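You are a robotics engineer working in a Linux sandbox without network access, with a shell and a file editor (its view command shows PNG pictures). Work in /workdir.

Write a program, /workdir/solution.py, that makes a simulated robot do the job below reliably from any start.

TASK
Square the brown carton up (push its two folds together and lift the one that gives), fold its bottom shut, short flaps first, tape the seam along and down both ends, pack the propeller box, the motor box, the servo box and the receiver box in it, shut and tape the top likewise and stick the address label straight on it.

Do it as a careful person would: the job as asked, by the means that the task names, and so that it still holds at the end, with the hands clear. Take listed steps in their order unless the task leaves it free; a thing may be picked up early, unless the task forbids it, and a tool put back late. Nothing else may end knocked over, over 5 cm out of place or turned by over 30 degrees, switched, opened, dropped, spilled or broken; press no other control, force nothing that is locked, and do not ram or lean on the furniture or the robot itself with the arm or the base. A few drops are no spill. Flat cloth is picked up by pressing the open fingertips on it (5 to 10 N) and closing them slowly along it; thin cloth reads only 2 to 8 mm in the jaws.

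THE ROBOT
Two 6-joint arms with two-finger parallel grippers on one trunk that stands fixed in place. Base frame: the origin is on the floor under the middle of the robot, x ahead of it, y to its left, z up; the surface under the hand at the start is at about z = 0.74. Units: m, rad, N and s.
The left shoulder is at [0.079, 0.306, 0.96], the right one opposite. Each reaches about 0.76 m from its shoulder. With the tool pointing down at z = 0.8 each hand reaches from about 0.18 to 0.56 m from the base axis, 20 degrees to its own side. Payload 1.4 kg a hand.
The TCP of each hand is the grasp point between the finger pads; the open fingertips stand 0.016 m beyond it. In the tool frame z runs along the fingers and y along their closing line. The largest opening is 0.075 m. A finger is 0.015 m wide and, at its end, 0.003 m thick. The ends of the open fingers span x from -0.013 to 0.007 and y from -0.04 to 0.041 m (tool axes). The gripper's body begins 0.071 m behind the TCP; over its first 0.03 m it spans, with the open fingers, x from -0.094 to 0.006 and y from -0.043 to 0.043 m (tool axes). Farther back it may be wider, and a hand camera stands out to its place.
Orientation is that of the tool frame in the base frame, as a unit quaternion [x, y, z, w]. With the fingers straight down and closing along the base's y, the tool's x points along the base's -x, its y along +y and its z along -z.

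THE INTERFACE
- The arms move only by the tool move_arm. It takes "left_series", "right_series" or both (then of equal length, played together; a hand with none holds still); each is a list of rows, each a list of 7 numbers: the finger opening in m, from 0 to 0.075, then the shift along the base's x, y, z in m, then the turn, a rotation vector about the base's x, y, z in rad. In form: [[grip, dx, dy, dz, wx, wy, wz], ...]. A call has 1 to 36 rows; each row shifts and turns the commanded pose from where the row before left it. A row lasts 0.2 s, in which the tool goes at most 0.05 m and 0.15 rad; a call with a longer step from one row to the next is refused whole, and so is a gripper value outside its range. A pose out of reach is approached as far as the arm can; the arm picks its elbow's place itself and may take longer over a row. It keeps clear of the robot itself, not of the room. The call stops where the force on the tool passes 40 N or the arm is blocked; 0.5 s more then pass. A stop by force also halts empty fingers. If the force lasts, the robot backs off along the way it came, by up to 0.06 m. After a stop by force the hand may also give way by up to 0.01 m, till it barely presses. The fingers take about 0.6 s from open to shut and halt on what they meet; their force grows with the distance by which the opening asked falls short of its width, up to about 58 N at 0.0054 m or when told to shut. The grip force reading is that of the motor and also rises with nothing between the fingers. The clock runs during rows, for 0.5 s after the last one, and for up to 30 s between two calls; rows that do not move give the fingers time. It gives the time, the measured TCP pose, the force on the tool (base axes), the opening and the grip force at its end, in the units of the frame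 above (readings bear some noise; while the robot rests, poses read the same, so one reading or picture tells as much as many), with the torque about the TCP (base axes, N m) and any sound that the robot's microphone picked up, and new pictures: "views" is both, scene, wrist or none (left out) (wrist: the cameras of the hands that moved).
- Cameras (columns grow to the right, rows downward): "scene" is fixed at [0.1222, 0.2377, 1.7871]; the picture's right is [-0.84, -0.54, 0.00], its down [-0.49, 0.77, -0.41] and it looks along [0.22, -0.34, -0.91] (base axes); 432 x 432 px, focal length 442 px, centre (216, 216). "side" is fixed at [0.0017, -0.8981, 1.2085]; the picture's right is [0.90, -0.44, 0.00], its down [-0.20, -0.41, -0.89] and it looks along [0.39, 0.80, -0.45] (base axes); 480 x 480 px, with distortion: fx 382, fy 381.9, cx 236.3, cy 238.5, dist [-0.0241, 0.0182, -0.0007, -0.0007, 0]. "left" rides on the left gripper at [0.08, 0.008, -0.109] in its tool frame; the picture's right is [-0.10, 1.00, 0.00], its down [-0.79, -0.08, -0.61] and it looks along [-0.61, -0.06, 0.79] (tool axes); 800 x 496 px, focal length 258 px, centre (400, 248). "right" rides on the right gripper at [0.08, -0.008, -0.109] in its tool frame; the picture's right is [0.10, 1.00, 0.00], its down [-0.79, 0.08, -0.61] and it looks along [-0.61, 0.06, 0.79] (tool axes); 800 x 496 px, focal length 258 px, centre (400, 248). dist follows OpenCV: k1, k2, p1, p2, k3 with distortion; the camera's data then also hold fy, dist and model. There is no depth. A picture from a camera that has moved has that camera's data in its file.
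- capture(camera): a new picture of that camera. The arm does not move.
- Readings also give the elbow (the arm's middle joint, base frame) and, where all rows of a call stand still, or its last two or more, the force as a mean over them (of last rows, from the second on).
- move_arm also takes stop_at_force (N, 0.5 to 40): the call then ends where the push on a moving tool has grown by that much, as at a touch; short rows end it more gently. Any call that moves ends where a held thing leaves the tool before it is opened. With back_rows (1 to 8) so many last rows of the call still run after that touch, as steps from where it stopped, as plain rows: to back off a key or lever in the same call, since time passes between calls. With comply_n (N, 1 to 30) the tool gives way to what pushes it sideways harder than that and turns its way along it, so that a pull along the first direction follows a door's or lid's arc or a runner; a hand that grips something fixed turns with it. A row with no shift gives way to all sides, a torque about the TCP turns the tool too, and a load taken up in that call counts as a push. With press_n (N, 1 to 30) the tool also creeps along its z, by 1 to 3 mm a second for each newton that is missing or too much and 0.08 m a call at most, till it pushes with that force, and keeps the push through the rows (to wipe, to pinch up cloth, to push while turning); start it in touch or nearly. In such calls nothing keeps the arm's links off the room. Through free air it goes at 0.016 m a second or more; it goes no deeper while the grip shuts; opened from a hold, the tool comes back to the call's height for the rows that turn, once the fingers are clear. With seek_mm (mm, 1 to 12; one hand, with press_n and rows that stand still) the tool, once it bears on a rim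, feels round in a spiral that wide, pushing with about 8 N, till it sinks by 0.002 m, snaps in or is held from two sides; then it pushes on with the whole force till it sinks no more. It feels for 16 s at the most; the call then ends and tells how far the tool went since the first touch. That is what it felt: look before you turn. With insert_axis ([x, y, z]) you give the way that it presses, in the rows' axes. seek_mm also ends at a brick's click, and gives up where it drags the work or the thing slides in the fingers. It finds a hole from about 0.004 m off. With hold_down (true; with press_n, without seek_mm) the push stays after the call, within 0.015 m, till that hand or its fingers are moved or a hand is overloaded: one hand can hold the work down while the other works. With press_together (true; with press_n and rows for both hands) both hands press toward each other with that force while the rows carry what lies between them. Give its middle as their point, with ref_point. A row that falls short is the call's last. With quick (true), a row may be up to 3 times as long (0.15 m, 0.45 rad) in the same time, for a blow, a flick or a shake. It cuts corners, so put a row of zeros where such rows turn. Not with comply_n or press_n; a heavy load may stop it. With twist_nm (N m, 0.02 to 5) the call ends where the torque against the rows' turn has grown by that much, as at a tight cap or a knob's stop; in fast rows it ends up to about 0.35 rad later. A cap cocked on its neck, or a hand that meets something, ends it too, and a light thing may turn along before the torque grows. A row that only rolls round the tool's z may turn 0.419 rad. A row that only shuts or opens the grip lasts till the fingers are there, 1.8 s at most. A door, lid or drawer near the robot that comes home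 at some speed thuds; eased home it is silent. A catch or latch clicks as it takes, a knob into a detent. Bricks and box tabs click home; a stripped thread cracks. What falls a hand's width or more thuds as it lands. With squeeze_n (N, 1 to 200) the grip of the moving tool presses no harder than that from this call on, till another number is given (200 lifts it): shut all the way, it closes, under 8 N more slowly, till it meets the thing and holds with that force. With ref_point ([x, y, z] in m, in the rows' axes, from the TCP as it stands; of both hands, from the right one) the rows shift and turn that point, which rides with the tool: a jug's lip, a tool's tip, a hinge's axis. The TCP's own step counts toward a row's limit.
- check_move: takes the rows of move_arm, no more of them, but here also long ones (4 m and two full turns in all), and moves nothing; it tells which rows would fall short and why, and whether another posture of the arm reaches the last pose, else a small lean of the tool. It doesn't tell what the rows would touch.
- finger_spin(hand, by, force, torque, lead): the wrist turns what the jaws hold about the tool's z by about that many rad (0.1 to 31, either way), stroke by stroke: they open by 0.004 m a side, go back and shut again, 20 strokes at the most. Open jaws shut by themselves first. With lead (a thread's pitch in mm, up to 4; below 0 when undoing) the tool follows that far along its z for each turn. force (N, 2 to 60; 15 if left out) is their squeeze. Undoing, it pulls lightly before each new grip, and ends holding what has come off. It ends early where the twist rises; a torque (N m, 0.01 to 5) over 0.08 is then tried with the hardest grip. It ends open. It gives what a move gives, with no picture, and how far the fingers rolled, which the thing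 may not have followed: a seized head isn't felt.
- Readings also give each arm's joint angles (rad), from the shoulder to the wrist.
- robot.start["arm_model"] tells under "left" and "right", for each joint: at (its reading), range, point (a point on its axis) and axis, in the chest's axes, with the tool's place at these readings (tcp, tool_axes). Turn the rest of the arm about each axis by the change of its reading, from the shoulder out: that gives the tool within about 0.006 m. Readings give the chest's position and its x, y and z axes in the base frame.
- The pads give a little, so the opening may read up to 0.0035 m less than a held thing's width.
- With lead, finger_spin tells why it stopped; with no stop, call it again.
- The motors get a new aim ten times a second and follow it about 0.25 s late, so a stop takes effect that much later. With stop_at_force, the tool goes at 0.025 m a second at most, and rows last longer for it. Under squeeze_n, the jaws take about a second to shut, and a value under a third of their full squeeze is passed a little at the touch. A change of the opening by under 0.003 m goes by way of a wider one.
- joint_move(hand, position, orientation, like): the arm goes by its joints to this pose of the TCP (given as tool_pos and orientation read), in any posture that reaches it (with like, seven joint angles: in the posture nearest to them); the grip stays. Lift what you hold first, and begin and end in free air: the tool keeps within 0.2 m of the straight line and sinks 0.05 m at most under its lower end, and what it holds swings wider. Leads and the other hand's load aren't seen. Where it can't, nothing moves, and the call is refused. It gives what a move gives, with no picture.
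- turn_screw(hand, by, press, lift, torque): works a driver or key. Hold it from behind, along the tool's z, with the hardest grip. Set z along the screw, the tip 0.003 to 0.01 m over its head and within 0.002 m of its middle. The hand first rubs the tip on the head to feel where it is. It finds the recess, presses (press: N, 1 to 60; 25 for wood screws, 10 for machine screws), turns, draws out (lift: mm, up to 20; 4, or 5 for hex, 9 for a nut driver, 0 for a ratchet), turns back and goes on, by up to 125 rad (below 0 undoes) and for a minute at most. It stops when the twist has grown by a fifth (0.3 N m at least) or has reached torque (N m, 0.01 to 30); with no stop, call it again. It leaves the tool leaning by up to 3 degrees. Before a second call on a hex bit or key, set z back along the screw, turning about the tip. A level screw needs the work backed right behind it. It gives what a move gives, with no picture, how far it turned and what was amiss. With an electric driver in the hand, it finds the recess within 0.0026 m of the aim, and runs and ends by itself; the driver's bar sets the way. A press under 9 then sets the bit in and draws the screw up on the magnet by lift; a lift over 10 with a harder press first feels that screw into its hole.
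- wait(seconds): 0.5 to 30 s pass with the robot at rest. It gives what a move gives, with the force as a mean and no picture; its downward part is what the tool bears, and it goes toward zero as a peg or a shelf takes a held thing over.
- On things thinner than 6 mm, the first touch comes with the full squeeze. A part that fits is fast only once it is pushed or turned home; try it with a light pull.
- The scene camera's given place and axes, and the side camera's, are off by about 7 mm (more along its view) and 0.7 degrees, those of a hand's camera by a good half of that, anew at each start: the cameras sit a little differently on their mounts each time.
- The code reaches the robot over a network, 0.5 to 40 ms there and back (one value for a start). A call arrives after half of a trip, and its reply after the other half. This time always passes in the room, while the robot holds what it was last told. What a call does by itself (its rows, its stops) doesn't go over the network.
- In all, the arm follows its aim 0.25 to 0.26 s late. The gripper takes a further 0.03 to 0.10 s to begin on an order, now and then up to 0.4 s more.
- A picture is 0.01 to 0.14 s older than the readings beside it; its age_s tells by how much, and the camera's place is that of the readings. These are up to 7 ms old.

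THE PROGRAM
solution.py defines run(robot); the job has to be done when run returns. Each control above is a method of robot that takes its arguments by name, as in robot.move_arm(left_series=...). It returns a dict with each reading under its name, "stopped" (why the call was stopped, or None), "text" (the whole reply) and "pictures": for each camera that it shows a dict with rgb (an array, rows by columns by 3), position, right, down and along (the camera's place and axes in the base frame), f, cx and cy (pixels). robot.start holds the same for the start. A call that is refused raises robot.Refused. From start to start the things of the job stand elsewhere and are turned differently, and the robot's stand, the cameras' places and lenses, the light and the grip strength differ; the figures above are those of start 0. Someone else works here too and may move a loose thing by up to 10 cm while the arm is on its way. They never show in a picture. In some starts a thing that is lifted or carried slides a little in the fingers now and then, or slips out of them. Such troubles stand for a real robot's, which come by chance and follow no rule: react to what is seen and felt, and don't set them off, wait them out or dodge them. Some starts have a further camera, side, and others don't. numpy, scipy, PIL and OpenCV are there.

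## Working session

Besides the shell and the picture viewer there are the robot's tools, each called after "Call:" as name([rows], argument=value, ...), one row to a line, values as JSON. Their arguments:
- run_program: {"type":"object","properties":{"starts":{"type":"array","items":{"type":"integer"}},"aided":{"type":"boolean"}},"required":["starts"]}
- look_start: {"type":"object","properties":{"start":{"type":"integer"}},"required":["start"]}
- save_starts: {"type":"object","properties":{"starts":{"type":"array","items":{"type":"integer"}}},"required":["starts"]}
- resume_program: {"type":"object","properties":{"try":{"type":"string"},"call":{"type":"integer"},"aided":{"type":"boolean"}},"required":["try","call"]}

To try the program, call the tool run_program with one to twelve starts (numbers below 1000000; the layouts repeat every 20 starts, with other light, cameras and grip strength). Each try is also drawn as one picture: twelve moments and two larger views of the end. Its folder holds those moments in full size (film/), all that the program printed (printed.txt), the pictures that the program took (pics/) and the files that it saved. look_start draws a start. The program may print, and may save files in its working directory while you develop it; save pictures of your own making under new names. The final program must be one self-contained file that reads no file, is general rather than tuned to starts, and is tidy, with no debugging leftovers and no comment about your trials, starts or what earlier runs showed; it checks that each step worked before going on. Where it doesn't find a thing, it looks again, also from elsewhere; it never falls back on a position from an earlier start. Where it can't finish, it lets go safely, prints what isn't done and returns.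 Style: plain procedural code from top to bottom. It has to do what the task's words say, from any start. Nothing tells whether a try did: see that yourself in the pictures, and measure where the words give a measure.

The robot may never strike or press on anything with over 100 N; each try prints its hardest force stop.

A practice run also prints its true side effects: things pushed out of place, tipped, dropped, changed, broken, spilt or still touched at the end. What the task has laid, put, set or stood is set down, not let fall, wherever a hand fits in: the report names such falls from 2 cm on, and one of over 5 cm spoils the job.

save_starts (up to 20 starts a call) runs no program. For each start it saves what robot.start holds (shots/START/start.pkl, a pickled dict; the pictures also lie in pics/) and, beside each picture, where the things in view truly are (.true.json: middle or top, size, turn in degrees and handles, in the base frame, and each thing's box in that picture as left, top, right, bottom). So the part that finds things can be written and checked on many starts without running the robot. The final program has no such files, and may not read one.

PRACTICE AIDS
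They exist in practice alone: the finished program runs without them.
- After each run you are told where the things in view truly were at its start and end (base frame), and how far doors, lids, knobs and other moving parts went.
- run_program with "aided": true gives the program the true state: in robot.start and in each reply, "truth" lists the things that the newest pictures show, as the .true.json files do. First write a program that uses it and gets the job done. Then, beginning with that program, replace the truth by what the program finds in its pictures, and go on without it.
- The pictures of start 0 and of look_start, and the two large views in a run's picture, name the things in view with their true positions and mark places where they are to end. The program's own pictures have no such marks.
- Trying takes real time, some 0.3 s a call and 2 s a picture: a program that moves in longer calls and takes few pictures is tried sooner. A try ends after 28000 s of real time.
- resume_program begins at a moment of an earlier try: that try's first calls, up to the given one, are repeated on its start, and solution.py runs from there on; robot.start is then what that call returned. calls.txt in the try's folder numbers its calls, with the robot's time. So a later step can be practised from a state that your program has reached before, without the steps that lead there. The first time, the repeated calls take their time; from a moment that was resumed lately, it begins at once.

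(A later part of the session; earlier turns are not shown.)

```bash
cd /workdir; ls; ls dev; wc -l dev/*.py
```

```text
dev
pics
runs
shots
solution.py
start0
tmp
__pycache__
body.py
cam.py
core.py
data.py
devtools.py
fit.py
mont.py
motion.py
t_body.py
t_cal0.py
t_cal1.py
t_cal2.py
t_col.py
t_kin.py
t_tip.py
t_tip2.py
t_tri.py
   52 dev/body.py
   32 dev/cam.py
  100 dev/core.py
   47 dev/data.py
   42 dev/devtools.py
  118 dev/fit.py
   24 dev/mont.py
   76 dev/motion.py
   24 dev/t_body.py
   15 dev/t_cal0.py
   29 dev/t_cal1.py
   52 dev/t_cal2.py
   11 dev/t_col.py
    8 dev/t_kin.py
   22 dev/t_tip.py
   25 dev/t_tip2.py
   11 dev/t_tri.py
  688 total
```

```bash
cd /workdir/dev; cat core.py motion.py cam.py
```

```text
import numpy as np
import cv2
from scipy.spatial.transform import Rotation
from scipy.optimize import least_squares

TABLE = 0.74
OPEN = 0.075
HANDS = ("left", "right")
X, Y, Z = np.eye(3)
S = {}


def unit(v):
    v = np.asarray(v, float)
    return v / np.linalg.norm(v)


def turn(vec):
    return Rotation.from_rotvec(vec).as_matrix()


def rot(axis, degrees):
    return turn(unit(axis) * np.radians(degrees))


def rotvec(R):
    return Rotation.from_matrix(R).as_rotvec()


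def pose(p, R=np.eye(3)):
    T = np.eye(4)
    T[:3, :3] = R
    T[:3, 3] = p
    return T


def inv(T):
    return pose(-T[:3, :3].T @ T[:3, 3], T[:3, :3].T)


def apply(T, points):
    return np.asarray(points, float) @ T[:3, :3].T + T[:3, 3]


def shifted(T, d):
    return pose(T[:3, 3] + d, T[:3, :3])


def aim(z, x):
    """Tool axes with the fingers along z and the camera side toward x."""
    z = unit(z)
    y = unit(np.cross(z, x))
    return np.column_stack([np.cross(y, z), y, z])


def blend(A, B, s):
    return pose(A[:3, 3] + s * (B[:3, 3] - A[:3, 3]), turn(s * rotvec(B[:3, :3] @ A[:3, :3].T)) @ A[:3, :3])


def apart(A, B):
    return np.linalg.norm(B[:3, 3] - A[:3, 3]), np.linalg.norm(rotvec(B[:3, :3] @ A[:3, :3].T))


BASE = {"left": np.array([0.06, 0.3, 0.96]), "right": np.array([0.06, -0.3, 0.96])}
WRIST = np.array([-0.0445, 0.0, -0.1665])
UPPER, FORE, KINK, NECK = 0.264, 0.2523, 0.2403, 0.074
LIMITS = np.array([[-2.5, 2.5], [-1.536, 2.059], [0.035, 3.054], [-1.536, 1.536], [-1.536, 1.536], [-2.059, 2.059]])


def joints(hand, T):
    """Joint angles for a tool pose, and how far (rad) they stay from their ends; below 0 it is out of reach."""
    w = apply(T, WRIST) - BASE[hand]
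    yaw = np.arctan2(w[1], w[0])
    R = turn(-yaw * Z) @ T[:3, :3]
    side = np.arcsin(np.clip(R[1, 2], -1, 1))
    pitch = np.arctan2(R[0, 2], R[2, 2])
    if pitch < -0.5:
        pitch += 2 * np.pi
    local = (turn(pitch * Y) @ turn(-side * X)).T @ R
    roll = np.arctan2(local[1, 0], local[0, 0])
    r = np.hypot(w[0], w[1]) - 0.02 - NECK * np.sin(pitch)
    h = w[2] - NECK * np.cos(pitch)
    c = (r * r + h * h - UPPER ** 2 - FORE ** 2) / (2 * UPPER * FORE)
    bend = np.arccos(np.clip(c, -1, 1))
    shoulder = np.arctan2(r, h) - np.arctan2(FORE * np.sin(bend), UPPER + FORE * np.cos(bend))
    q = np.array([yaw, shoulder, bend + KINK, pitch - shoulder - bend - KINK, side, roll])
    room = min((q - LIMITS[:, 0]).min(), (LIMITS[:, 1] - q).min(), (0.97 - c) * 2)
    return q, room


def links(hand, q):
    """Shoulder, elbow, the two wrist points and the tool pose for these joint angles."""
    Rz = turn(q[0] * Z)
    shoulder = BASE[hand] + Rz @ (0.02 * X)
    elbow = shoulder + Rz @ turn(q[1] * Y) @ (UPPER * Z)
    first = elbow + Rz @ turn((q[1] + q[2] - KINK) * Y) @ (FORE * Z)
    R = Rz @ turn((q[1] + q[2] + q[3]) * Y)
    second = first + R @ (NECK * Z)
    R = R @ turn(-q[4] * X) @ turn(q[5] * Z)
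    return shoulder, elbow, first, second, pose(second - R @ WRIST, R)
from core import *


class Trouble(Exception):
    """A step did not work."""


def measured(hand):
    r = S["reading"]
    return pose(r[hand + "_tool_pos"], Rotation.from_quat(r[hand + "_orientation"]).as_matrix())


def force(hand):
    return np.array(S["reading"][hand + "_force"])


def gap(hand):
    return S["reading"][hand + "_finger_gap"]


def begin(robot):
    S.update(robot=robot, reading=robot.start)
    S["aim"] = {h: measured(h) for h in HANDS}
    S["grip"] = {h: min(OPEN, gap(h)) for h in HANDS}


def line(A, B, speed=0.2, spin=0.65):
    """The poses, one a row, that lead from A to B."""
    d, a = apart(A, B)
    n = max(1, int(np.ceil(max(d / (0.2 * speed), a / (0.2 * spin)) - 1e-6)))
    return [blend(A, B, (i + 1) / n) for i in range(n)]


def route(hand, stops, speed=0.2, spin=0.65):
    rows, last = [], S["aim"][hand]
    for T in stops:
        rows += line(last, T, speed, spin)
        last = T
    return rows


def play(paths, grips=None, **options):
    """Play one pose a row for each hand in paths. Tells whether all rows ran."""
    n = max(len(p) for p in paths.values())
    paths = {h: list(p) + [p[-1]] * (n - len(p)) for h, p in paths.items()}
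    grips = {h: np.broadcast_to((grips or {}).get(h, S["grip"][h]), n) for h in paths}
    for i in range(0, n, 36):
        series = {}
        for h, path in paths.items():
            rows, last = [], S["aim"][h]
            for T, g in zip(path[i:i + 36], grips[h][i:]):
                rows.append([float(v) for v in (g, *(T[:3, 3] - last[:3, 3]), *rotvec(T[:3, :3] @ last[:3, :3].T))])
                last = T
            series[h + "_series"] = rows
            S["aim"][h], S["grip"][h] = last, rows[-1][0]
        S["reading"] = r = S["robot"].move_arm(**series, **options)
        if r["stopped"] or "short" in r["text"]:
            for h in paths:
                S["aim"][h] = measured(h)
            return False
    return True


def go(hand, *stops, grip=None, speed=0.2, spin=0.65, **options):
    return play({hand: route(hand, stops, speed, spin)}, None if grip is None else {hand: grip}, **options)


def go_both(left, right, grips=None, speed=0.2, spin=0.65, **options):
    """Take both hands through their lists of poses, in step."""
    paths, last = {h: [] for h in HANDS}, dict(S["aim"])
    for pair in zip(left, right):
        n = max(len(line(last[h], T, speed, spin)) for h, T in zip(HANDS, pair))
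        for h, T in zip(HANDS, pair):
            paths[h] += [blend(last[h], T, (i + 1) / n) for i in range(n)]
            last[h] = T
    return play(paths, grips, **options)
from core import *


def view_of(picture):
    """A picture with its camera's pose as a matrix."""
    R = np.column_stack([picture["right"], picture["down"], picture["along"]])
    u, _, vt = np.linalg.svd(R)
    return dict(rgb=picture["rgb"], T=pose(picture["position"], u @ vt), f=picture["f"], fy=picture.get("fy", picture["f"]),
                c=np.array([picture["cx"], picture["cy"]]) - 0.5, dist=picture.get("dist"))


def project(view, points, T=None):
    T = view["T"] if T is None else T
    p = (np.asarray(points, float) - T[:3, 3]) @ T[:3, :3]
    n = p[..., :2] / np.maximum(p[..., 2:], 0.005)
    if view["dist"] is not None:
        r2 = np.minimum((n ** 2).sum(-1, keepdims=True), 2)
        n = n * (1 + view["dist"][0] * r2 + view["dist"][1] * r2 * r2)
    return n * [view["f"], view["fy"]] + view["c"]


def on_plane(view, pixels, height):
    n = (np.asarray(pixels, float) - view["c"]) / [view["f"], view["fy"]]
    rays = np.concatenate([n, np.ones(n.shape[:-1] + (1,))], -1) @ view["T"][:3, :3].T
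    return view["T"][:3, 3] + rays * ((height - view["T"][2, 3]) / np.minimum(rays[..., 2:], -1e-3))


def sample(image, pixels):
    p = np.asarray(pixels, np.float32)
    flat = p.reshape(-1, p.shape[-2], 2) if p.ndim > 2 else p[None]
    out = cv2.remap(image, flat[..., 0], flat[..., 1], cv2.INTER_LINEAR, borderMode=cv2.BORDER_REPLICATE)
    return out.reshape(p.shape[:-1] + image.shape[2:])
```

```bash
cd /workdir/dev; cat body.py fit.py devtools.py data.py mont.py
```

```text
from cam import *


def cuboid(lo, hi):
    return np.array([[x, y, z] for x in (lo[0], hi[0]) for y in (lo[1], hi[1]) for z in (lo[2], hi[2])], float)


def barrel(a, b, radius, n=8):
    R = aim(np.subtract(b, a), [0.31, 0.52, 0.79])
    ring = radius * np.array([np.cos(t) * R[:, 0] + np.sin(t) * R[:, 1] for t in np.arange(n) * 2 * np.pi / n])
    return np.vstack([ring + a, ring + b])


def hand_parts(hand, opening):
    """Convex pieces of a hand, as corner points in the tool frame."""
    parts = []
    for s in (-1, 1):
        g = opening / 2
        parts.append(np.array([[x, s * (g + y), z] for x, y, z in (
            (0.006, 0, 0.016), (-0.011, 0, 0.016), (0.006, 0.003, 0.016), (-0.011, 0.003, 0.016), (0.006, 0.008, -0.008),
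            (0.006, 0, -0.06), (0.006, 0.022, -0.06), (-0.05, 0, -0.045), (-0.05, 0.022, -0.06), (-0.05, 0, -0.06))]))
        parts.append(cuboid((-0.094, s * (g - 0.015), -0.067), (0.006, s * (g + 0.022), -0.056)))
    parts.append(cuboid((-0.078, -0.043, -0.093), (-0.011, 0.043, -0.064)))
    parts.append(barrel((-0.0445, 0, -0.09), (-0.0445, 0, -0.2), 0.031))
    y = 0.008 if hand == "left" else -0.008
    parts.append(barrel((0.083, y, -0.112), (0.1, y, -0.134), 0.018))
    parts.append(barrel((0.09, y, -0.125), (-0.02, 0, -0.14), 0.006, 4))
    return parts


def arm_parts(hand, T, opening):
    """Convex pieces of a whole arm in the base frame, for this tool pose."""
    q = joints(hand, T)[0]
    shoulder, elbow, first, second, _ = links(hand, q)
    across = turn(q[0] * Z) @ Y
    out = -np.cross(across, unit(second - first))
    bent = elbow + 0.06 * np.cross(unit(first - elbow), across)
    return [apply(T, p) for p in hand_parts(hand, opening)] + [
        barrel(second + 0.03 * out, second + 0.078 * out, 0.033), barrel(first, second + 0.04 * out - 0.03 * unit(second - first), 0.03),
        barrel(first - 0.035 * across, first + 0.035 * across, 0.035), barrel(first, bent, 0.038),
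        barrel(elbow, bent, 0.05), barrel(shoulder, elbow, 0.042)]


def paint(view, parts, grow=0, T=None):
    """The picture's mask of these convex pieces."""
    T = view["T"] if T is None else T
    mask = np.zeros(view["rgb"].shape[:2], np.uint8)
    for part in parts:
        part = part[(part - T[:3, 3]) @ T[:3, 2] > 0.015]
        if len(part) > 2:
            cv2.fillConvexPoly(mask, cv2.convexHull(np.clip(project(view, part, T), -4000, 4000).round().astype(np.int32)), 1)
    return cv2.dilate(mask, cv2.getStructuringElement(cv2.MORPH_ELLIPSE, (2 * grow + 1,) * 2)) if grow else mask
from body import *

LONG, WIDE, HIGH, BOARD, FLAP = 0.24, 0.17, 0.101, 0.0035, 0.085


def prepare(view, grey=None):
    """Add white-balanced colour measures to a view. grey is the table's colour in this camera."""
    rgb = cv2.GaussianBlur(view["rgb"].astype(np.float32), (0, 0), 0.6)
    if grey is None:
        spots = np.array([[x, y, TABLE] for x in np.arange(0.22, 0.62, 0.01) for y in np.arange(-0.5, 0.2, 0.01)])
        spots = spots[(spots - view["T"][:3, 3]) @ view["T"][:3, 2] > 0.03]
        px = project(view, spots)
        px = px[((px > 0) & (px < np.array(rgb.shape[1::-1]) - 1)).all(1)]
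        c = sample(rgb, px) + 1
        warm = np.log(c[:, 0] / c[:, 2])
        c = c[(c[:, 1] > 0.8 * np.median(c[:, 1])) & (np.abs(np.log(c[:, 0] * c[:, 2] / c[:, 1] ** 2)) < 0.2) & (warm > -0.1)]
        warm = np.log(c[:, 0] / c[:, 2])
        grey = np.median(c[warm < np.percentile(warm, 10) + 0.15], 0)
    view["grey"] = grey
    view["lin"] = lin = (rgb / grey).astype(np.float32)
    log = np.log(lin + 0.03)
    view["u"], view["w"] = u, w = log[..., 0] - log[..., 1], log[..., 1] - log[..., 2]
    warm = lin[..., 0] - lin[..., 2]
    view["card"] = np.dstack([warm, ramp(u, 0.08, 0.16) * ramp(w, 0.08, 0.18) * ramp(w - u, -0.25, -0.1) * ramp(w - 2 * u, 0.45, 0.25) * ramp(warm, 0.1, 0.2)])
    return view


def ramp(x, a, b):
    return np.clip((x - a) / (b - a), 0, 1).astype(np.float32)


def rim_samples(view, T, faces, hidden, step=7):
    """Points on the outline of these quadrilaterals as seen from T: face, corner, and part of the way to the next."""
    scale = 3
    px = project(view, faces, T)
    front = (((faces - T[:3, 3]) @ T[:3, 2]) > 0.01).all(1)
    h, w = hidden.shape
    cover = np.zeros((h * scale, w * scale), np.uint8)
    for face, quad, whole in zip(faces, px, front):
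        if not whole:
            fine = np.linspace(face, np.roll(face, -1, 0), 30).reshape(-1, 3)
            quad = project(view, fine[(fine - T[:3, 3]) @ T[:3, 2] > 0.01], T)
        if len(quad) > 2:
            cv2.fillConvexPoly(cover, cv2.convexHull(((quad + 0.5) * scale).astype(np.int32)), 1)
    picks = []
    for i, face in enumerate(faces):
        for k in range(4):
            n = int(np.clip(np.linalg.norm(px[i, k] - px[i, (k + 1) % 4]) / step, 2, 60))
            picks += [(i, k, t) for t in (np.arange(n) + 0.5) / n]
    picks = np.array(picks)
    i, k = picks[:, 0].astype(int), picks[:, 1].astype(int)
    P = rim_points(faces, picks)
    p = project(view, P, T)
    along = project(view, P + 1e-3 * (faces[i, (k + 1) % 4] - faces[i, k]), T) - p
    normal = along[:, ::-1] * [1, -1] / (np.linalg.norm(along, axis=1, keepdims=True) + 1e-12)
    inward = project(view, P + 1e-2 * (faces[i].mean(1) - P), T) - p
    normal *= np.where((normal * inward).sum(1) > 0, -1, 1)[:, None]
    ok = ((P - T[:3, 3]) @ T[:3, 2] > 0.02) & ((p > 3) & (p < [w - 4, h - 4])).all(1)
    ok &= sample(cover, (p + 1.5 * normal + 0.5) * scale) == 0
    ok &= sample(cover, (p - 2 * normal + 0.5) * scale) == 1
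    ok &= sample(hidden, p) == 0
    return picks[ok], p[ok], normal[ok]


def rim_points(faces, picks):
    i, k, t = picks[:, 0].astype(int), picks[:, 1].astype(int), picks[:, 2:]
    return faces[i, k] * (1 - t) + faces[i, (k + 1) % 4] * t


def find_rim(image, hidden, p, normal, reach):
    """Where, along each normal, the thing ends. image holds a colour contrast and how like the thing each pixel is."""
    d = np.arange(-reach - 3, reach + 3.01, 0.5)
    px = p[:, None] + d[:, None] * normal[:, None]
    level, like = np.moveaxis(sample(image, px), -1, 0)
    blind = (sample(hidden, px) > 0) | ((px < 1) | (px > np.array(hidden.shape[::-1]) - 2)).any(-1)
    n = len(d) - 12
    inside = sum(level[:, j:j + n] for j in (1, 2, 3, 4)) / 4
    outside = sum(level[:, j:j + n] for j in (8, 9, 10, 11)) / 4
    score = (inside - outside) / (np.abs(inside) + 0.1) * like[:, 2:2 + n] * ~(blind[:, :n] | blind[:, 12:])
    best = (score * np.exp(-0.5 * (d[6:-6] / reach) ** 2)).argmax(1)
    rows = np.arange(len(p))[:, None]
    near = best[:, None] + np.arange(2, 11)
    slope = np.maximum(level[rows, near - 1] - level[rows, near + 1], 0) ** 2 + 1e-9
    return (slope * d[near]).sum(1) / slope.sum(1), ramp(score[rows[:, 0], best], 0.2, 0.45)


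def fit_outline(scene, x, spread, views, reaches, key="card"):
    """Fit x so that the faces of scene(x) = (faces, camera poses) have the outline that the views show.

    Returns x, its covariance, and for each view the rim points expected and those found where expected."""
    start, x, spread = np.array(x, float), np.array(x, float), np.array(spread, float)
    for reach in reaches:
        faces, cameras = scene(x)
        found = []
        for view, T in zip(views, cameras):
            picks, p, normal = rim_samples(view, T, faces, view["hidden"])
            shift, weight = find_rim(view[key], view["hidden"], p, normal, reach) if len(p) else (np.zeros(0),) * 2
            found.append((picks, p + shift[:, None] * normal, normal, weight))

        def misses(x):
            faces, cameras = scene(x)
            return [((project(v, rim_points(faces, f[0]), T) - f[1]) * f[2]).sum(1) for v, T, f in zip(views, cameras, found)]

        weight = np.concatenate([f[3] for f in found])
        now = np.concatenate(misses(x))
        J = np.column_stack([(np.concatenate(misses(x + 1e-3 * e)) - now) / 1e-3 for e in np.diag(spread)])
        step = np.zeros(len(x))
        for scale in (reach / 2, reach / 3, reach / 4, reach / 4):
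            w = weight / (1 + ((now + J @ step) / scale) ** 2) ** 2 / max(1, reach / 4) ** 2
            H = J.T @ (w[:, None] * J) + np.eye(len(x))
            step = -np.linalg.solve(H, J.T @ (w * now) + (x - start) / spread)
        x = x + step * spread
    tally = np.array([(len(m), ((np.abs(m) < 1.5) & (f[3] > 0.3)).sum()) for m, f in zip(misses(x), found)])
    return x, np.linalg.inv(H) * np.outer(spread, spread), tally


def nudge(x):
    return pose(x[:3], turn(x[3:6]))
"""Development only: logging wrapper round the robot."""
import pickle, time, numpy as np
from core import *
from motion import *
np.set_printoptions(precision=4, suppress=True, linewidth=200)
KNOWN=('t','stops so far','left_','right_','chest','truth','pictures','text','stopped','taken','left joints allow','right joints allow')
class Logged:
    def __init__(s, robot):
        s.r=robot; s.out=open('log.txt','w',buffering=1); import sys; s.std=sys.stdout; sys.stdout=s.out; s.start=robot.start; s.Refused=robot.Refused; s.log=[]; s.n=0; s.t0=time.time()
        s.keep('start',{},robot.start)
    def keep(s,name,kw,r):
        e={k:v for k,v in r.items() if k!='pictures'}
        e['pictures']={c:{k:v for k,v in p.items() if k!='rgb'} for c,p in r.get('pictures',{}).items()}
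        with open('log.pkl','ab') as f: pickle.dump((s.n,name,kw,e,{h:T.copy() for h,T in S.get('aim',{}).items()}),f)
        if 'truth' in r: S['truth']=r['truth']
        for c,p in r.get('pictures',{}).items(): cv2.imwrite(f'p{s.n:03d}_{c}.png',p['rgb'][...,::-1],[cv2.IMWRITE_PNG_COMPRESSION,1])
    def __getattr__(s,name):
        f=getattr(s.r,name)
        def g(**kw):
            r=f(**kw); s.n+=1; s.keep(name,kw,r)
            if name!='capture':
                extra={k:v for k,v in r.items() if not (k=='t' or k.startswith(KNOWN[1:]))}
                out=f"#{s.n} t={r.get('t')} "
                for h in HANDS:
                    if h+'_series' in kw or kw.get('hand')==h:
                        T=pose(r[h+'_tool_pos'],Rotation.from_quat(r[h+'_orientation']).as_matrix()); A=S['aim'][h]
                        out+=f"{h[0].upper()} p={np.round(T[:3,3],3)} e={np.round((T[:3,3]-A[:3,3])*1000).astype(int)} a={np.degrees(apart(A,T)[1]):.1f} F={r[h+'_force']} g={r[h+'_finger_gap']} "
                if r.get('stopped'): out+=' STOP '+str(r['stopped']).replace('the force on the tool ','').replace('stopped in ','').split(';')[0][:90]
                if extra: out+=' '+str(extra)
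                print(out)
            return r
        return g
def thing(name):
    for t in S['truth']:
        if t['name']==name: return t
def angles(tag=''):
    if 'truth' not in S: return
    print('   ',tag,' '.join(sorted(''.join(w[0] for w in t['name'].split()[2:4]).upper()+'=%d'%t['now'] for t in S['truth'] if 'now' in t)), [v for k,v in (thing('brown carton') or {}).items() if k in('centre','yaw','tilt')])
def snap(*cams):
    out=[S['robot'].capture(camera=c) for c in cams]
    print('    pics',S['robot'].n,cams)
    return [o['pictures'][c] for o,c in zip(out,cams)]
import pickle,glob,json
from cam import *
np.set_printoptions(precision=4, suppress=True, linewidth=200)
def rundir(n): return sorted(glob.glob(f'/workdir/runs/{n:03d}_*'))[0] if n else sorted(glob.glob('/workdir/runs/*'))[-1]
def loadlog(n):
    d=rundir(n) if not isinstance(n,str) else n; out=[]
    with open(d+'/log.pkl','rb') as f:
        while True:
            try: out.append(pickle.load(f))
            except EOFError: break
    return d,out
def views(n,cams=None):
    """(call, camera, view, last reading, truth)"""
    d,L=loadlog(n); last=None; truth=None
    for k,name,kw,e,aims in L:
        if 't' in e: last=e
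        truth=e.get('truth',truth)
        for c,p in e['pictures'].items():
            if cams and c not in cams: continue
            im=cv2.imread(f'{d}/p{k:03d}_{c}.png')
            if im is None: continue
            yield k,c,view_of(dict(p,rgb=im[...,::-1].copy())),last,truth
def shot(i):
    d=pickle.load(open(f'/workdir/shots/{i}/start.pkl','rb')); T={}
    for f in glob.glob(f'/workdir/shots/{i}/pics/*.true.json'):
        for t in json.load(open(f))['things']: T[t['name']]=t
    return d,T
def tool(r,h): return pose(r[h+'_tool_pos'],Rotation.from_quat(r[h+'_orientation']).as_matrix())
def draw(img,view,segs,col=(0,255,0),s=1,T=None):
    for a,b in segs:
        P=np.linspace(a,b,8); TT=view['T'] if T is None else T
        ok=((P-TT[:3,3])@TT[:3,2])>0.01
        p=(project(view,P,T)+0.5)*s-0.5
        for i in range(7):
            if ok[i] and ok[i+1] and abs(p[i:i+2]).max()<1e4: cv2.line(img,tuple((p[i]*16).astype(int)),tuple((p[i+1]*16).astype(int)),col,1,cv2.LINE_AA,4)
def big(view,s): return np.ascontiguousarray(cv2.resize(view['rgb'],None,fx=s,fy=s,interpolation=cv2.INTER_CUBIC))
def save(img,name='m'): cv2.imwrite(f'/workdir/tmp/{name}.png',img[...,::-1])
def tile(ims,cols,w):
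    ims=[cv2.resize(i,(w,int(i.shape[0]*w/i.shape[1])),interpolation=cv2.INTER_AREA) for i in ims]; rows=[]
    for k in range(0,len(ims),cols):
        r=ims[k:k+cols]; h=max(i.shape[0] for i in r); R=np.zeros((h,w*cols,3),np.uint8)
        for j,i in enumerate(r): R[:i.shape[0],j*w:(j+1)*w]=i
        rows.append(R)
    return np.vstack(rows)
def boxsegs(lo,hi,T=np.eye(4)):
    c=apply(T,[[ (lo,hi)[i][0],(lo,hi)[j][1],(lo,hi)[k][2]] for i in(0,1) for j in(0,1) for k in(0,1)])
    return [(c[a],c[b]) for a in range(8) for b in range(a) if bin(a^b).count('1')==1]
"""mont.py RUN cols width item...  item = number[:x0,y0,x1,y1] ; wrist pictures are turned by 180 degrees"""
import sys,glob
from PIL import Image, ImageDraw
run=sorted(glob.glob(f'/workdir/runs/{int(sys.argv[1]):03d}_*'))[0] if sys.argv[1].isdigit() else sorted(glob.glob('/workdir/runs/*'))[-1]
cols=int(sys.argv[2]); W=int(sys.argv[3]); ims=[]
items=sys.argv[4:]
if len(items)==1 and items[0].split(':')[0] in('scene','side','left','right','all'):
    cam,_,cr=items[0].partition(':')
    items=[f.split('/')[-1][:-4]+':'+cr for f in sorted(glob.glob(run+'/p[0-9]*.png')) if (cam=='all' or cam in f.split('/')[-1]) and 'p000' not in f]
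for it in items:
    n,_,crop=it.partition(':')
    fs=sorted(glob.glob(f'{run}/p{int(n):03d}_*.png')) if n.isdigit() else sorted(glob.glob(f'{run}/pics/{n}*.png')+glob.glob(f'{run}/{n}*.png'))
    for f in fs:
        im=Image.open(f).convert('RGB')
        if im.width==800: im=im.rotate(180)
        if crop: im=im.crop([int(v) for v in crop.split(',')])
        im=im.resize((W,int(im.height*W/im.width)),Image.LANCZOS)
        ImageDraw.Draw(im).text((3,3),f.split('/')[-1][:-4],fill=(255,255,0)); ims.append(im)
rows=[ims[i:i+cols] for i in range(0,len(ims),cols)]
M=Image.new('RGB',(W*cols,sum(max(i.height for i in r) for r in rows))); y=0
for r in rows:
    for k,i in enumerate(r): M.paste(i,(k*W,y))
    y+=max(i.height for i in r)
M.save('/workdir/tmp/m.png'); print(M.size)
```

```bash
cd /workdir/dev; cat t_cal1.py t_cal2.py t_tip2.py; cat ../solution.py; ls ../runs; ls ../shots/2 ../shots/2/pics
```

```text
from data import *
from fit import *
import sys
def flat_faces(o,yaw,g=(0.1215,-0.2915,0.1355,0.003,0.003)):
    a=-np.array([np.cos(yaw),np.sin(yaw),0]); cc=np.cross(a,Z)
    zt=lambda u:0.0135 if u<=-0.05 else 0.007+(0.12-u)/0.17*0.0065
    Q=lambda u0,u1,v0,v1:[o+u*a+v*cc+zt(u)*Z for u,v in((u0,v0),(u1,v0),(u1,v1),(u0,v1))]
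    l,r,e,ins,slot=g
    F=[Q(-0.05,l,-0.047,0.047),Q(r,-0.05,-0.0505,0.0505)]
    for s in(-1,1): F+=[Q(-0.05+slot,l-ins,s*0.047,s*e),Q(r+ins,-0.05-slot,s*0.0505,s*e)]
    return np.array(F)
def hidden(v,c,r,grow=14):
    m=paint(v,[p for h in HANDS if h!=c for p in arm_parts(h,tool(r,h),r[h+'_finger_gap'])]+[cuboid((-0.1,-0.42,0.8),(0.13,0.42,0.86))],grow+10 if c in HANDS else 8)
    if c in HANDS: m|=paint(v,[apply(tool(r,c),p) for p in hand_parts(c,r[c+'_finger_gap'])[:6]],grow)
    return m
if __name__=='__main__':
  out=[];ims=[]
  for d in('/workdir/runs/006_start2','/workdir/runs/006_start9'):
    grey={}
    for k,c,v,r,t in views(d):
        if k==0: ct=[x for x in t if x['name']=='brown carton'][0]; o=np.array(ct['centre']); o[2]=TABLE; yaw=np.radians(ct['yaw']); continue
        if c=='side' or (d[-1]=='9' and k>51): continue
        prepare(v); v['hidden']=hidden(v,c,r); F=flat_faces(o,yaw)
        x,C,tl=fit_outline(lambda x:(F,[v['T']@nudge(x)]),np.zeros(6),[.02]*3+[.08]*3,[v],(50,40,30,20,12,8,5,3,3,2))
        T=v['T']@nudge(x); out.append((d,k,c,v['T'],T,C,tl,r))
        print(d[-1],k,c,tl[0],np.round((T[:3,3]-v['T'][:3,3])*1000),np.round(np.degrees(x[3:]),1),np.round(np.sqrt(np.diag(C))[:3]*1000,1))
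        img=big(v,1); img[v['hidden']>0]//=2; draw(img,v,[(f[i],f[(i+1)%4]) for f in F for i in range(4)],T=T); ims.append(img[::-1,::-1])
  pickle.dump(out,open('/workdir/tmp/cal.pkl','wb'))
  save(tile(ims[1:45:4],4,400))
from data import *
from fit import *
from t_cal1 import flat_faces,hidden
import os
def collect():
  D={}
  for d in('/workdir/runs/006_start2','/workdir/runs/006_start9'):
    prev={}
    for k,c,v,r,t in views(d):
        if k==0: ct=[x for x in t if x['name']=='brown carton'][0]; o=np.array(ct['centre']); o[2]=TABLE; yaw=np.radians(ct['yaw'])
        if c not in HANDS: continue
        q=joints(c,tool(r,c))[0]; dq=q-prev.get(c,q); prev[c]=q
        if k==0 or (d[-1]=='9' and k>51): continue
        prepare(v); v['hidden']=hidden(v,c,r); F=flat_faces(o,yaw)
        x,C,tl=fit_outline(lambda x:(F,[v['T']@nudge(x)]),np.zeros(6),[.03]*3+[.1]*3,[v],(60,50,40,30,30,20,12,8,5,3,3,2))
        if tl[0,1]<0.8*tl[0,0]: continue
        T=v['T']@nudge(x)
        picks,p,n=rim_samples(v,T,F,v['hidden'],4); s,w=find_rim(v['card'],v['hidden'],p,n,2)
        m=(w>0.5)&(abs(s)<1.5)
        D.setdefault((d[-1],c),[]).append(dict(k=k,v={a:v[a] for a in('f','fy','c','dist','T')},picks=picks[m],p=(p+s[:,None]*n)[m],n=n[m],T=T,tool=tool(r,c),q=q,dq=dq,o=o,yaw=yaw,r=r))
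  pickle.dump(D,open('/workdir/tmp/cal2.pkl','wb'))
if not os.path.exists('/workdir/tmp/cal2.pkl'): collect()
D=pickle.load(open('/workdir/tmp/cal2.pkl','rb'))
def axes(h,q):
    sh,el,w1,w2,T=links(h,q); y=turn(q[0]*Z)@Y; d=unit(w2-w1); a5=-np.cross(y,d)
    return [(BASE[h],Z),(sh,y),(el,y),(w1,y),(w2,a5),(w2,T[:3,2])],(sh,el,w1,w2,T)
def torque(h,q):
    ax,(sh,el,w1,w2,T)=axes(h,q)
    ms=[(1,1.3,(sh+el)/2),(2,1.0,(el+w1)/2),(3,0.45,(w1+w2)/2),(4,0.4,w2),(5,0.7,apply(T,[-0.035,0,-0.1]))]
    return np.array([sum(np.cross(c-p,-9.81*m*Z)@a for j,m,c in ms if j>=i) for i,(p,a) in enumerate(ax)])
def res(e,T,g,dp=np.zeros(3)):
    F=flat_faces(e['o']+[dp[0],dp[1],0],e['yaw']+dp[2],g)
    return ((project(e['v'],rim_points(F,e['picks']),T)-e['p'])*e['n']).sum(1)
g0=np.array((0.1215,-0.2915,0.1355,0.003,0.003))
if __name__=='__main__':
  E=D[('2','right')]+D[('2','left')]
  f=lambda x:np.concatenate([res(e,e['T']@nudge(x[4+6*i:10+6*i]),g0+np.r_[x[0],-x[0],x[1:4]]) for i,e in enumerate(E)]+[x[:1]*1e4])
  s=least_squares(f,np.zeros(4+6*len(E)),max_nfev=4); g=g0+np.r_[s.x[0],-s.x[0],s.x[1:4]]; print('free',g,np.std(s.fun),len(E))
  for key,E in D.items():
    if len(E)<8: continue
    h=key[1]
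    for e in E: e['tau']=torque(h,e['q'])
    def cam(e,x):
        q=e['q']+x[:6]+x[15:21]*e['tau']+x[21:27]*np.tanh(e['tau']/0.05)+x[27:33]*np.tanh(e['dq']/0.02)+x[33:39]*(e['q']-[0,0.3,1.6,1,0,0])
        return links(h,q)[-1]@inv(e['tool'])@e['v']['T']@nudge(x[6:12])
    base=np.r_[[.05]*6,[.004]*3,[.007]*3,.001,.001,.005]
    for name,ex in(('offsets',[0,0,0,0]),('+sag',[.02,0,0,0]),('+play',[0,.02,0,0]),('+dir',[0,0,.02,0]),('+gain',[0,0,0,.02]),('sag play',[.02,.02,0,0]),('sag play dir',[.02,.02,.02,0]),('all',[.02]*4)):
        sp=np.r_[base,np.repeat(ex,6)]; on=sp>0
        def full(y): x=np.zeros(39); x[on]=y*sp[on]; return x
        f=lambda y:np.concatenate([res(e,cam(e,full(y)),g,full(y)[12:15]) for e in E]+[y*2])
        s=least_squares(f,np.zeros(on.sum()),max_nfev=6); x=full(s.x)
        print(key,len(E),name,'rms %.2f'%np.std(s.fun[:-on.sum()]),'off',np.round(np.degrees(x[:6]),1),np.round(x[6:9]*1e3,1),np.round(np.degrees(x[9:12]),1),*[np.round(np.degrees(x[15+6*i:21+6*i]),2) for i in range(4) if ex[i]])
from data import *
from fit import *
def tips(grey,view,guess):
    out=[]
    for u,v in guess:
        x0,y0=int(u)-28,int(v)-32
        win=cv2.resize(grey[y0:y0+64,x0:x0+56].astype(np.float32),None,fx=4,fy=4,interpolation=cv2.INTER_CUBIC)
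        lo,hi=np.percentile(win[-40:],15),np.median(win[:40])
        if hi<1.8*lo: return None
        n,lab=cv2.connectedComponents((win<(lo+hi)/2+0.05*(hi-lo)).astype(np.uint8))
        k=np.bincount(lab[-1][lab[-1]>0]).argmax(); ys,xs=np.nonzero(lab==k); top=ys.min()
        if top<8: return None
        out.append([x0+(xs[ys<top+8].mean()+0.5)/4-0.5,y0+top/4-0.5])
    return np.array(out)
R=[]
for i in range(20):
    d,T=shot(i)
    for h in HANDS:
        v=view_of(d['pictures'][h]); M=inv(tool(d,h))@v['T']
        P=np.array([[0.004,-0.039,0.016],[0.004,0.039,0.016]]); g=project(v,P,M)
        t=tips(v['rgb'][...,0],v,g)
        if t is None: continue
        s=least_squares(lambda x:(project(v,P,shifted(M,x))-t).ravel(),np.zeros(3))
        print(i,h,np.round(M[:3,3]*1e3,1),np.round(s.x*1e3,1),np.round(abs(s.fun).max(),1)); R.append(s.x)
print(np.median(R,0),np.std(R,0))
import sys; sys.path.insert(0,'/workdir/dev')
from devtools import *
from body import *
from cam import *
def run(robot):
    begin(Logged(robot))
    c=thing('brown carton'); yaw=np.radians(c['yaw'])
    a=-np.array([np.cos(yaw),np.sin(yaw),0]); cc=np.cross(a,Z); o=np.array(c['centre'])-0.085*a
    rng=np.random.default_rng(1)
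    park={'left':pose([0.28,0.42,0.97],aim([0.1,0,-1],-X)),'right':pose([0.28,-0.50,0.97],aim([0.1,0,-1],-X))}
    mount={h:inv(measured(h))@view_of(robot.start['pictures'][h])['T'] for h in HANDS}
    print(mount)
    go_both([park['left']],[park['right']]); snap('scene','side')
    def ok(h,T):
        if joints(h,T)[1]<0.06: return False
        P=np.vstack(arm_parts(h,T,OPEN)[:-1])
        return P[:,2].min()>0.84 and ((P-o)@cc).max()<0.26 and P[P[:,2]<0.95][:,0].min(initial=1)>0.17 and (P[:,1].max()<0.25 if h=='right' else P[:,1].min()>-0.3)
    for h in HANDS:
        n=0
        while n<22:
            p=o+np.array([rng.uniform(-0.25,0.15),rng.uniform(-0.3,0.3),rng.uniform(0.2,0.5)])
            z=unit(o+rng.normal(size=3)*[.07,.07,0]-p)
            R=aim(z,Y)@rot(Z,rng.uniform(-180,180))
            T=pose(p,R)@inv(mount[h])
            if not ok(h,T) or apart(T,S['aim'][h])[1]>1.3 or not all(ok(h,t) for t in line(S['aim'][h],T)[1::2]): continue
            if not go(h,T,speed=0.24,spin=0.72): print('short')
            snap(h); n+=1
        go(h,pose(S['aim'][h][:3,3],aim([0.6,0,-1],-X)),park[h])
002_start0
003_start0
004_start7
005_start9
006_start2
006_start9
../shots/2:
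pics
start.pkl

../shots/2/pics:
000_left.json
000_left.png
000_left.true.json
000_right.json
000_right.png
000_right.true.json
000_scene.json
000_scene.png
000_scene.true.json
000_side.json
000_side.png
000_side.true.json
```

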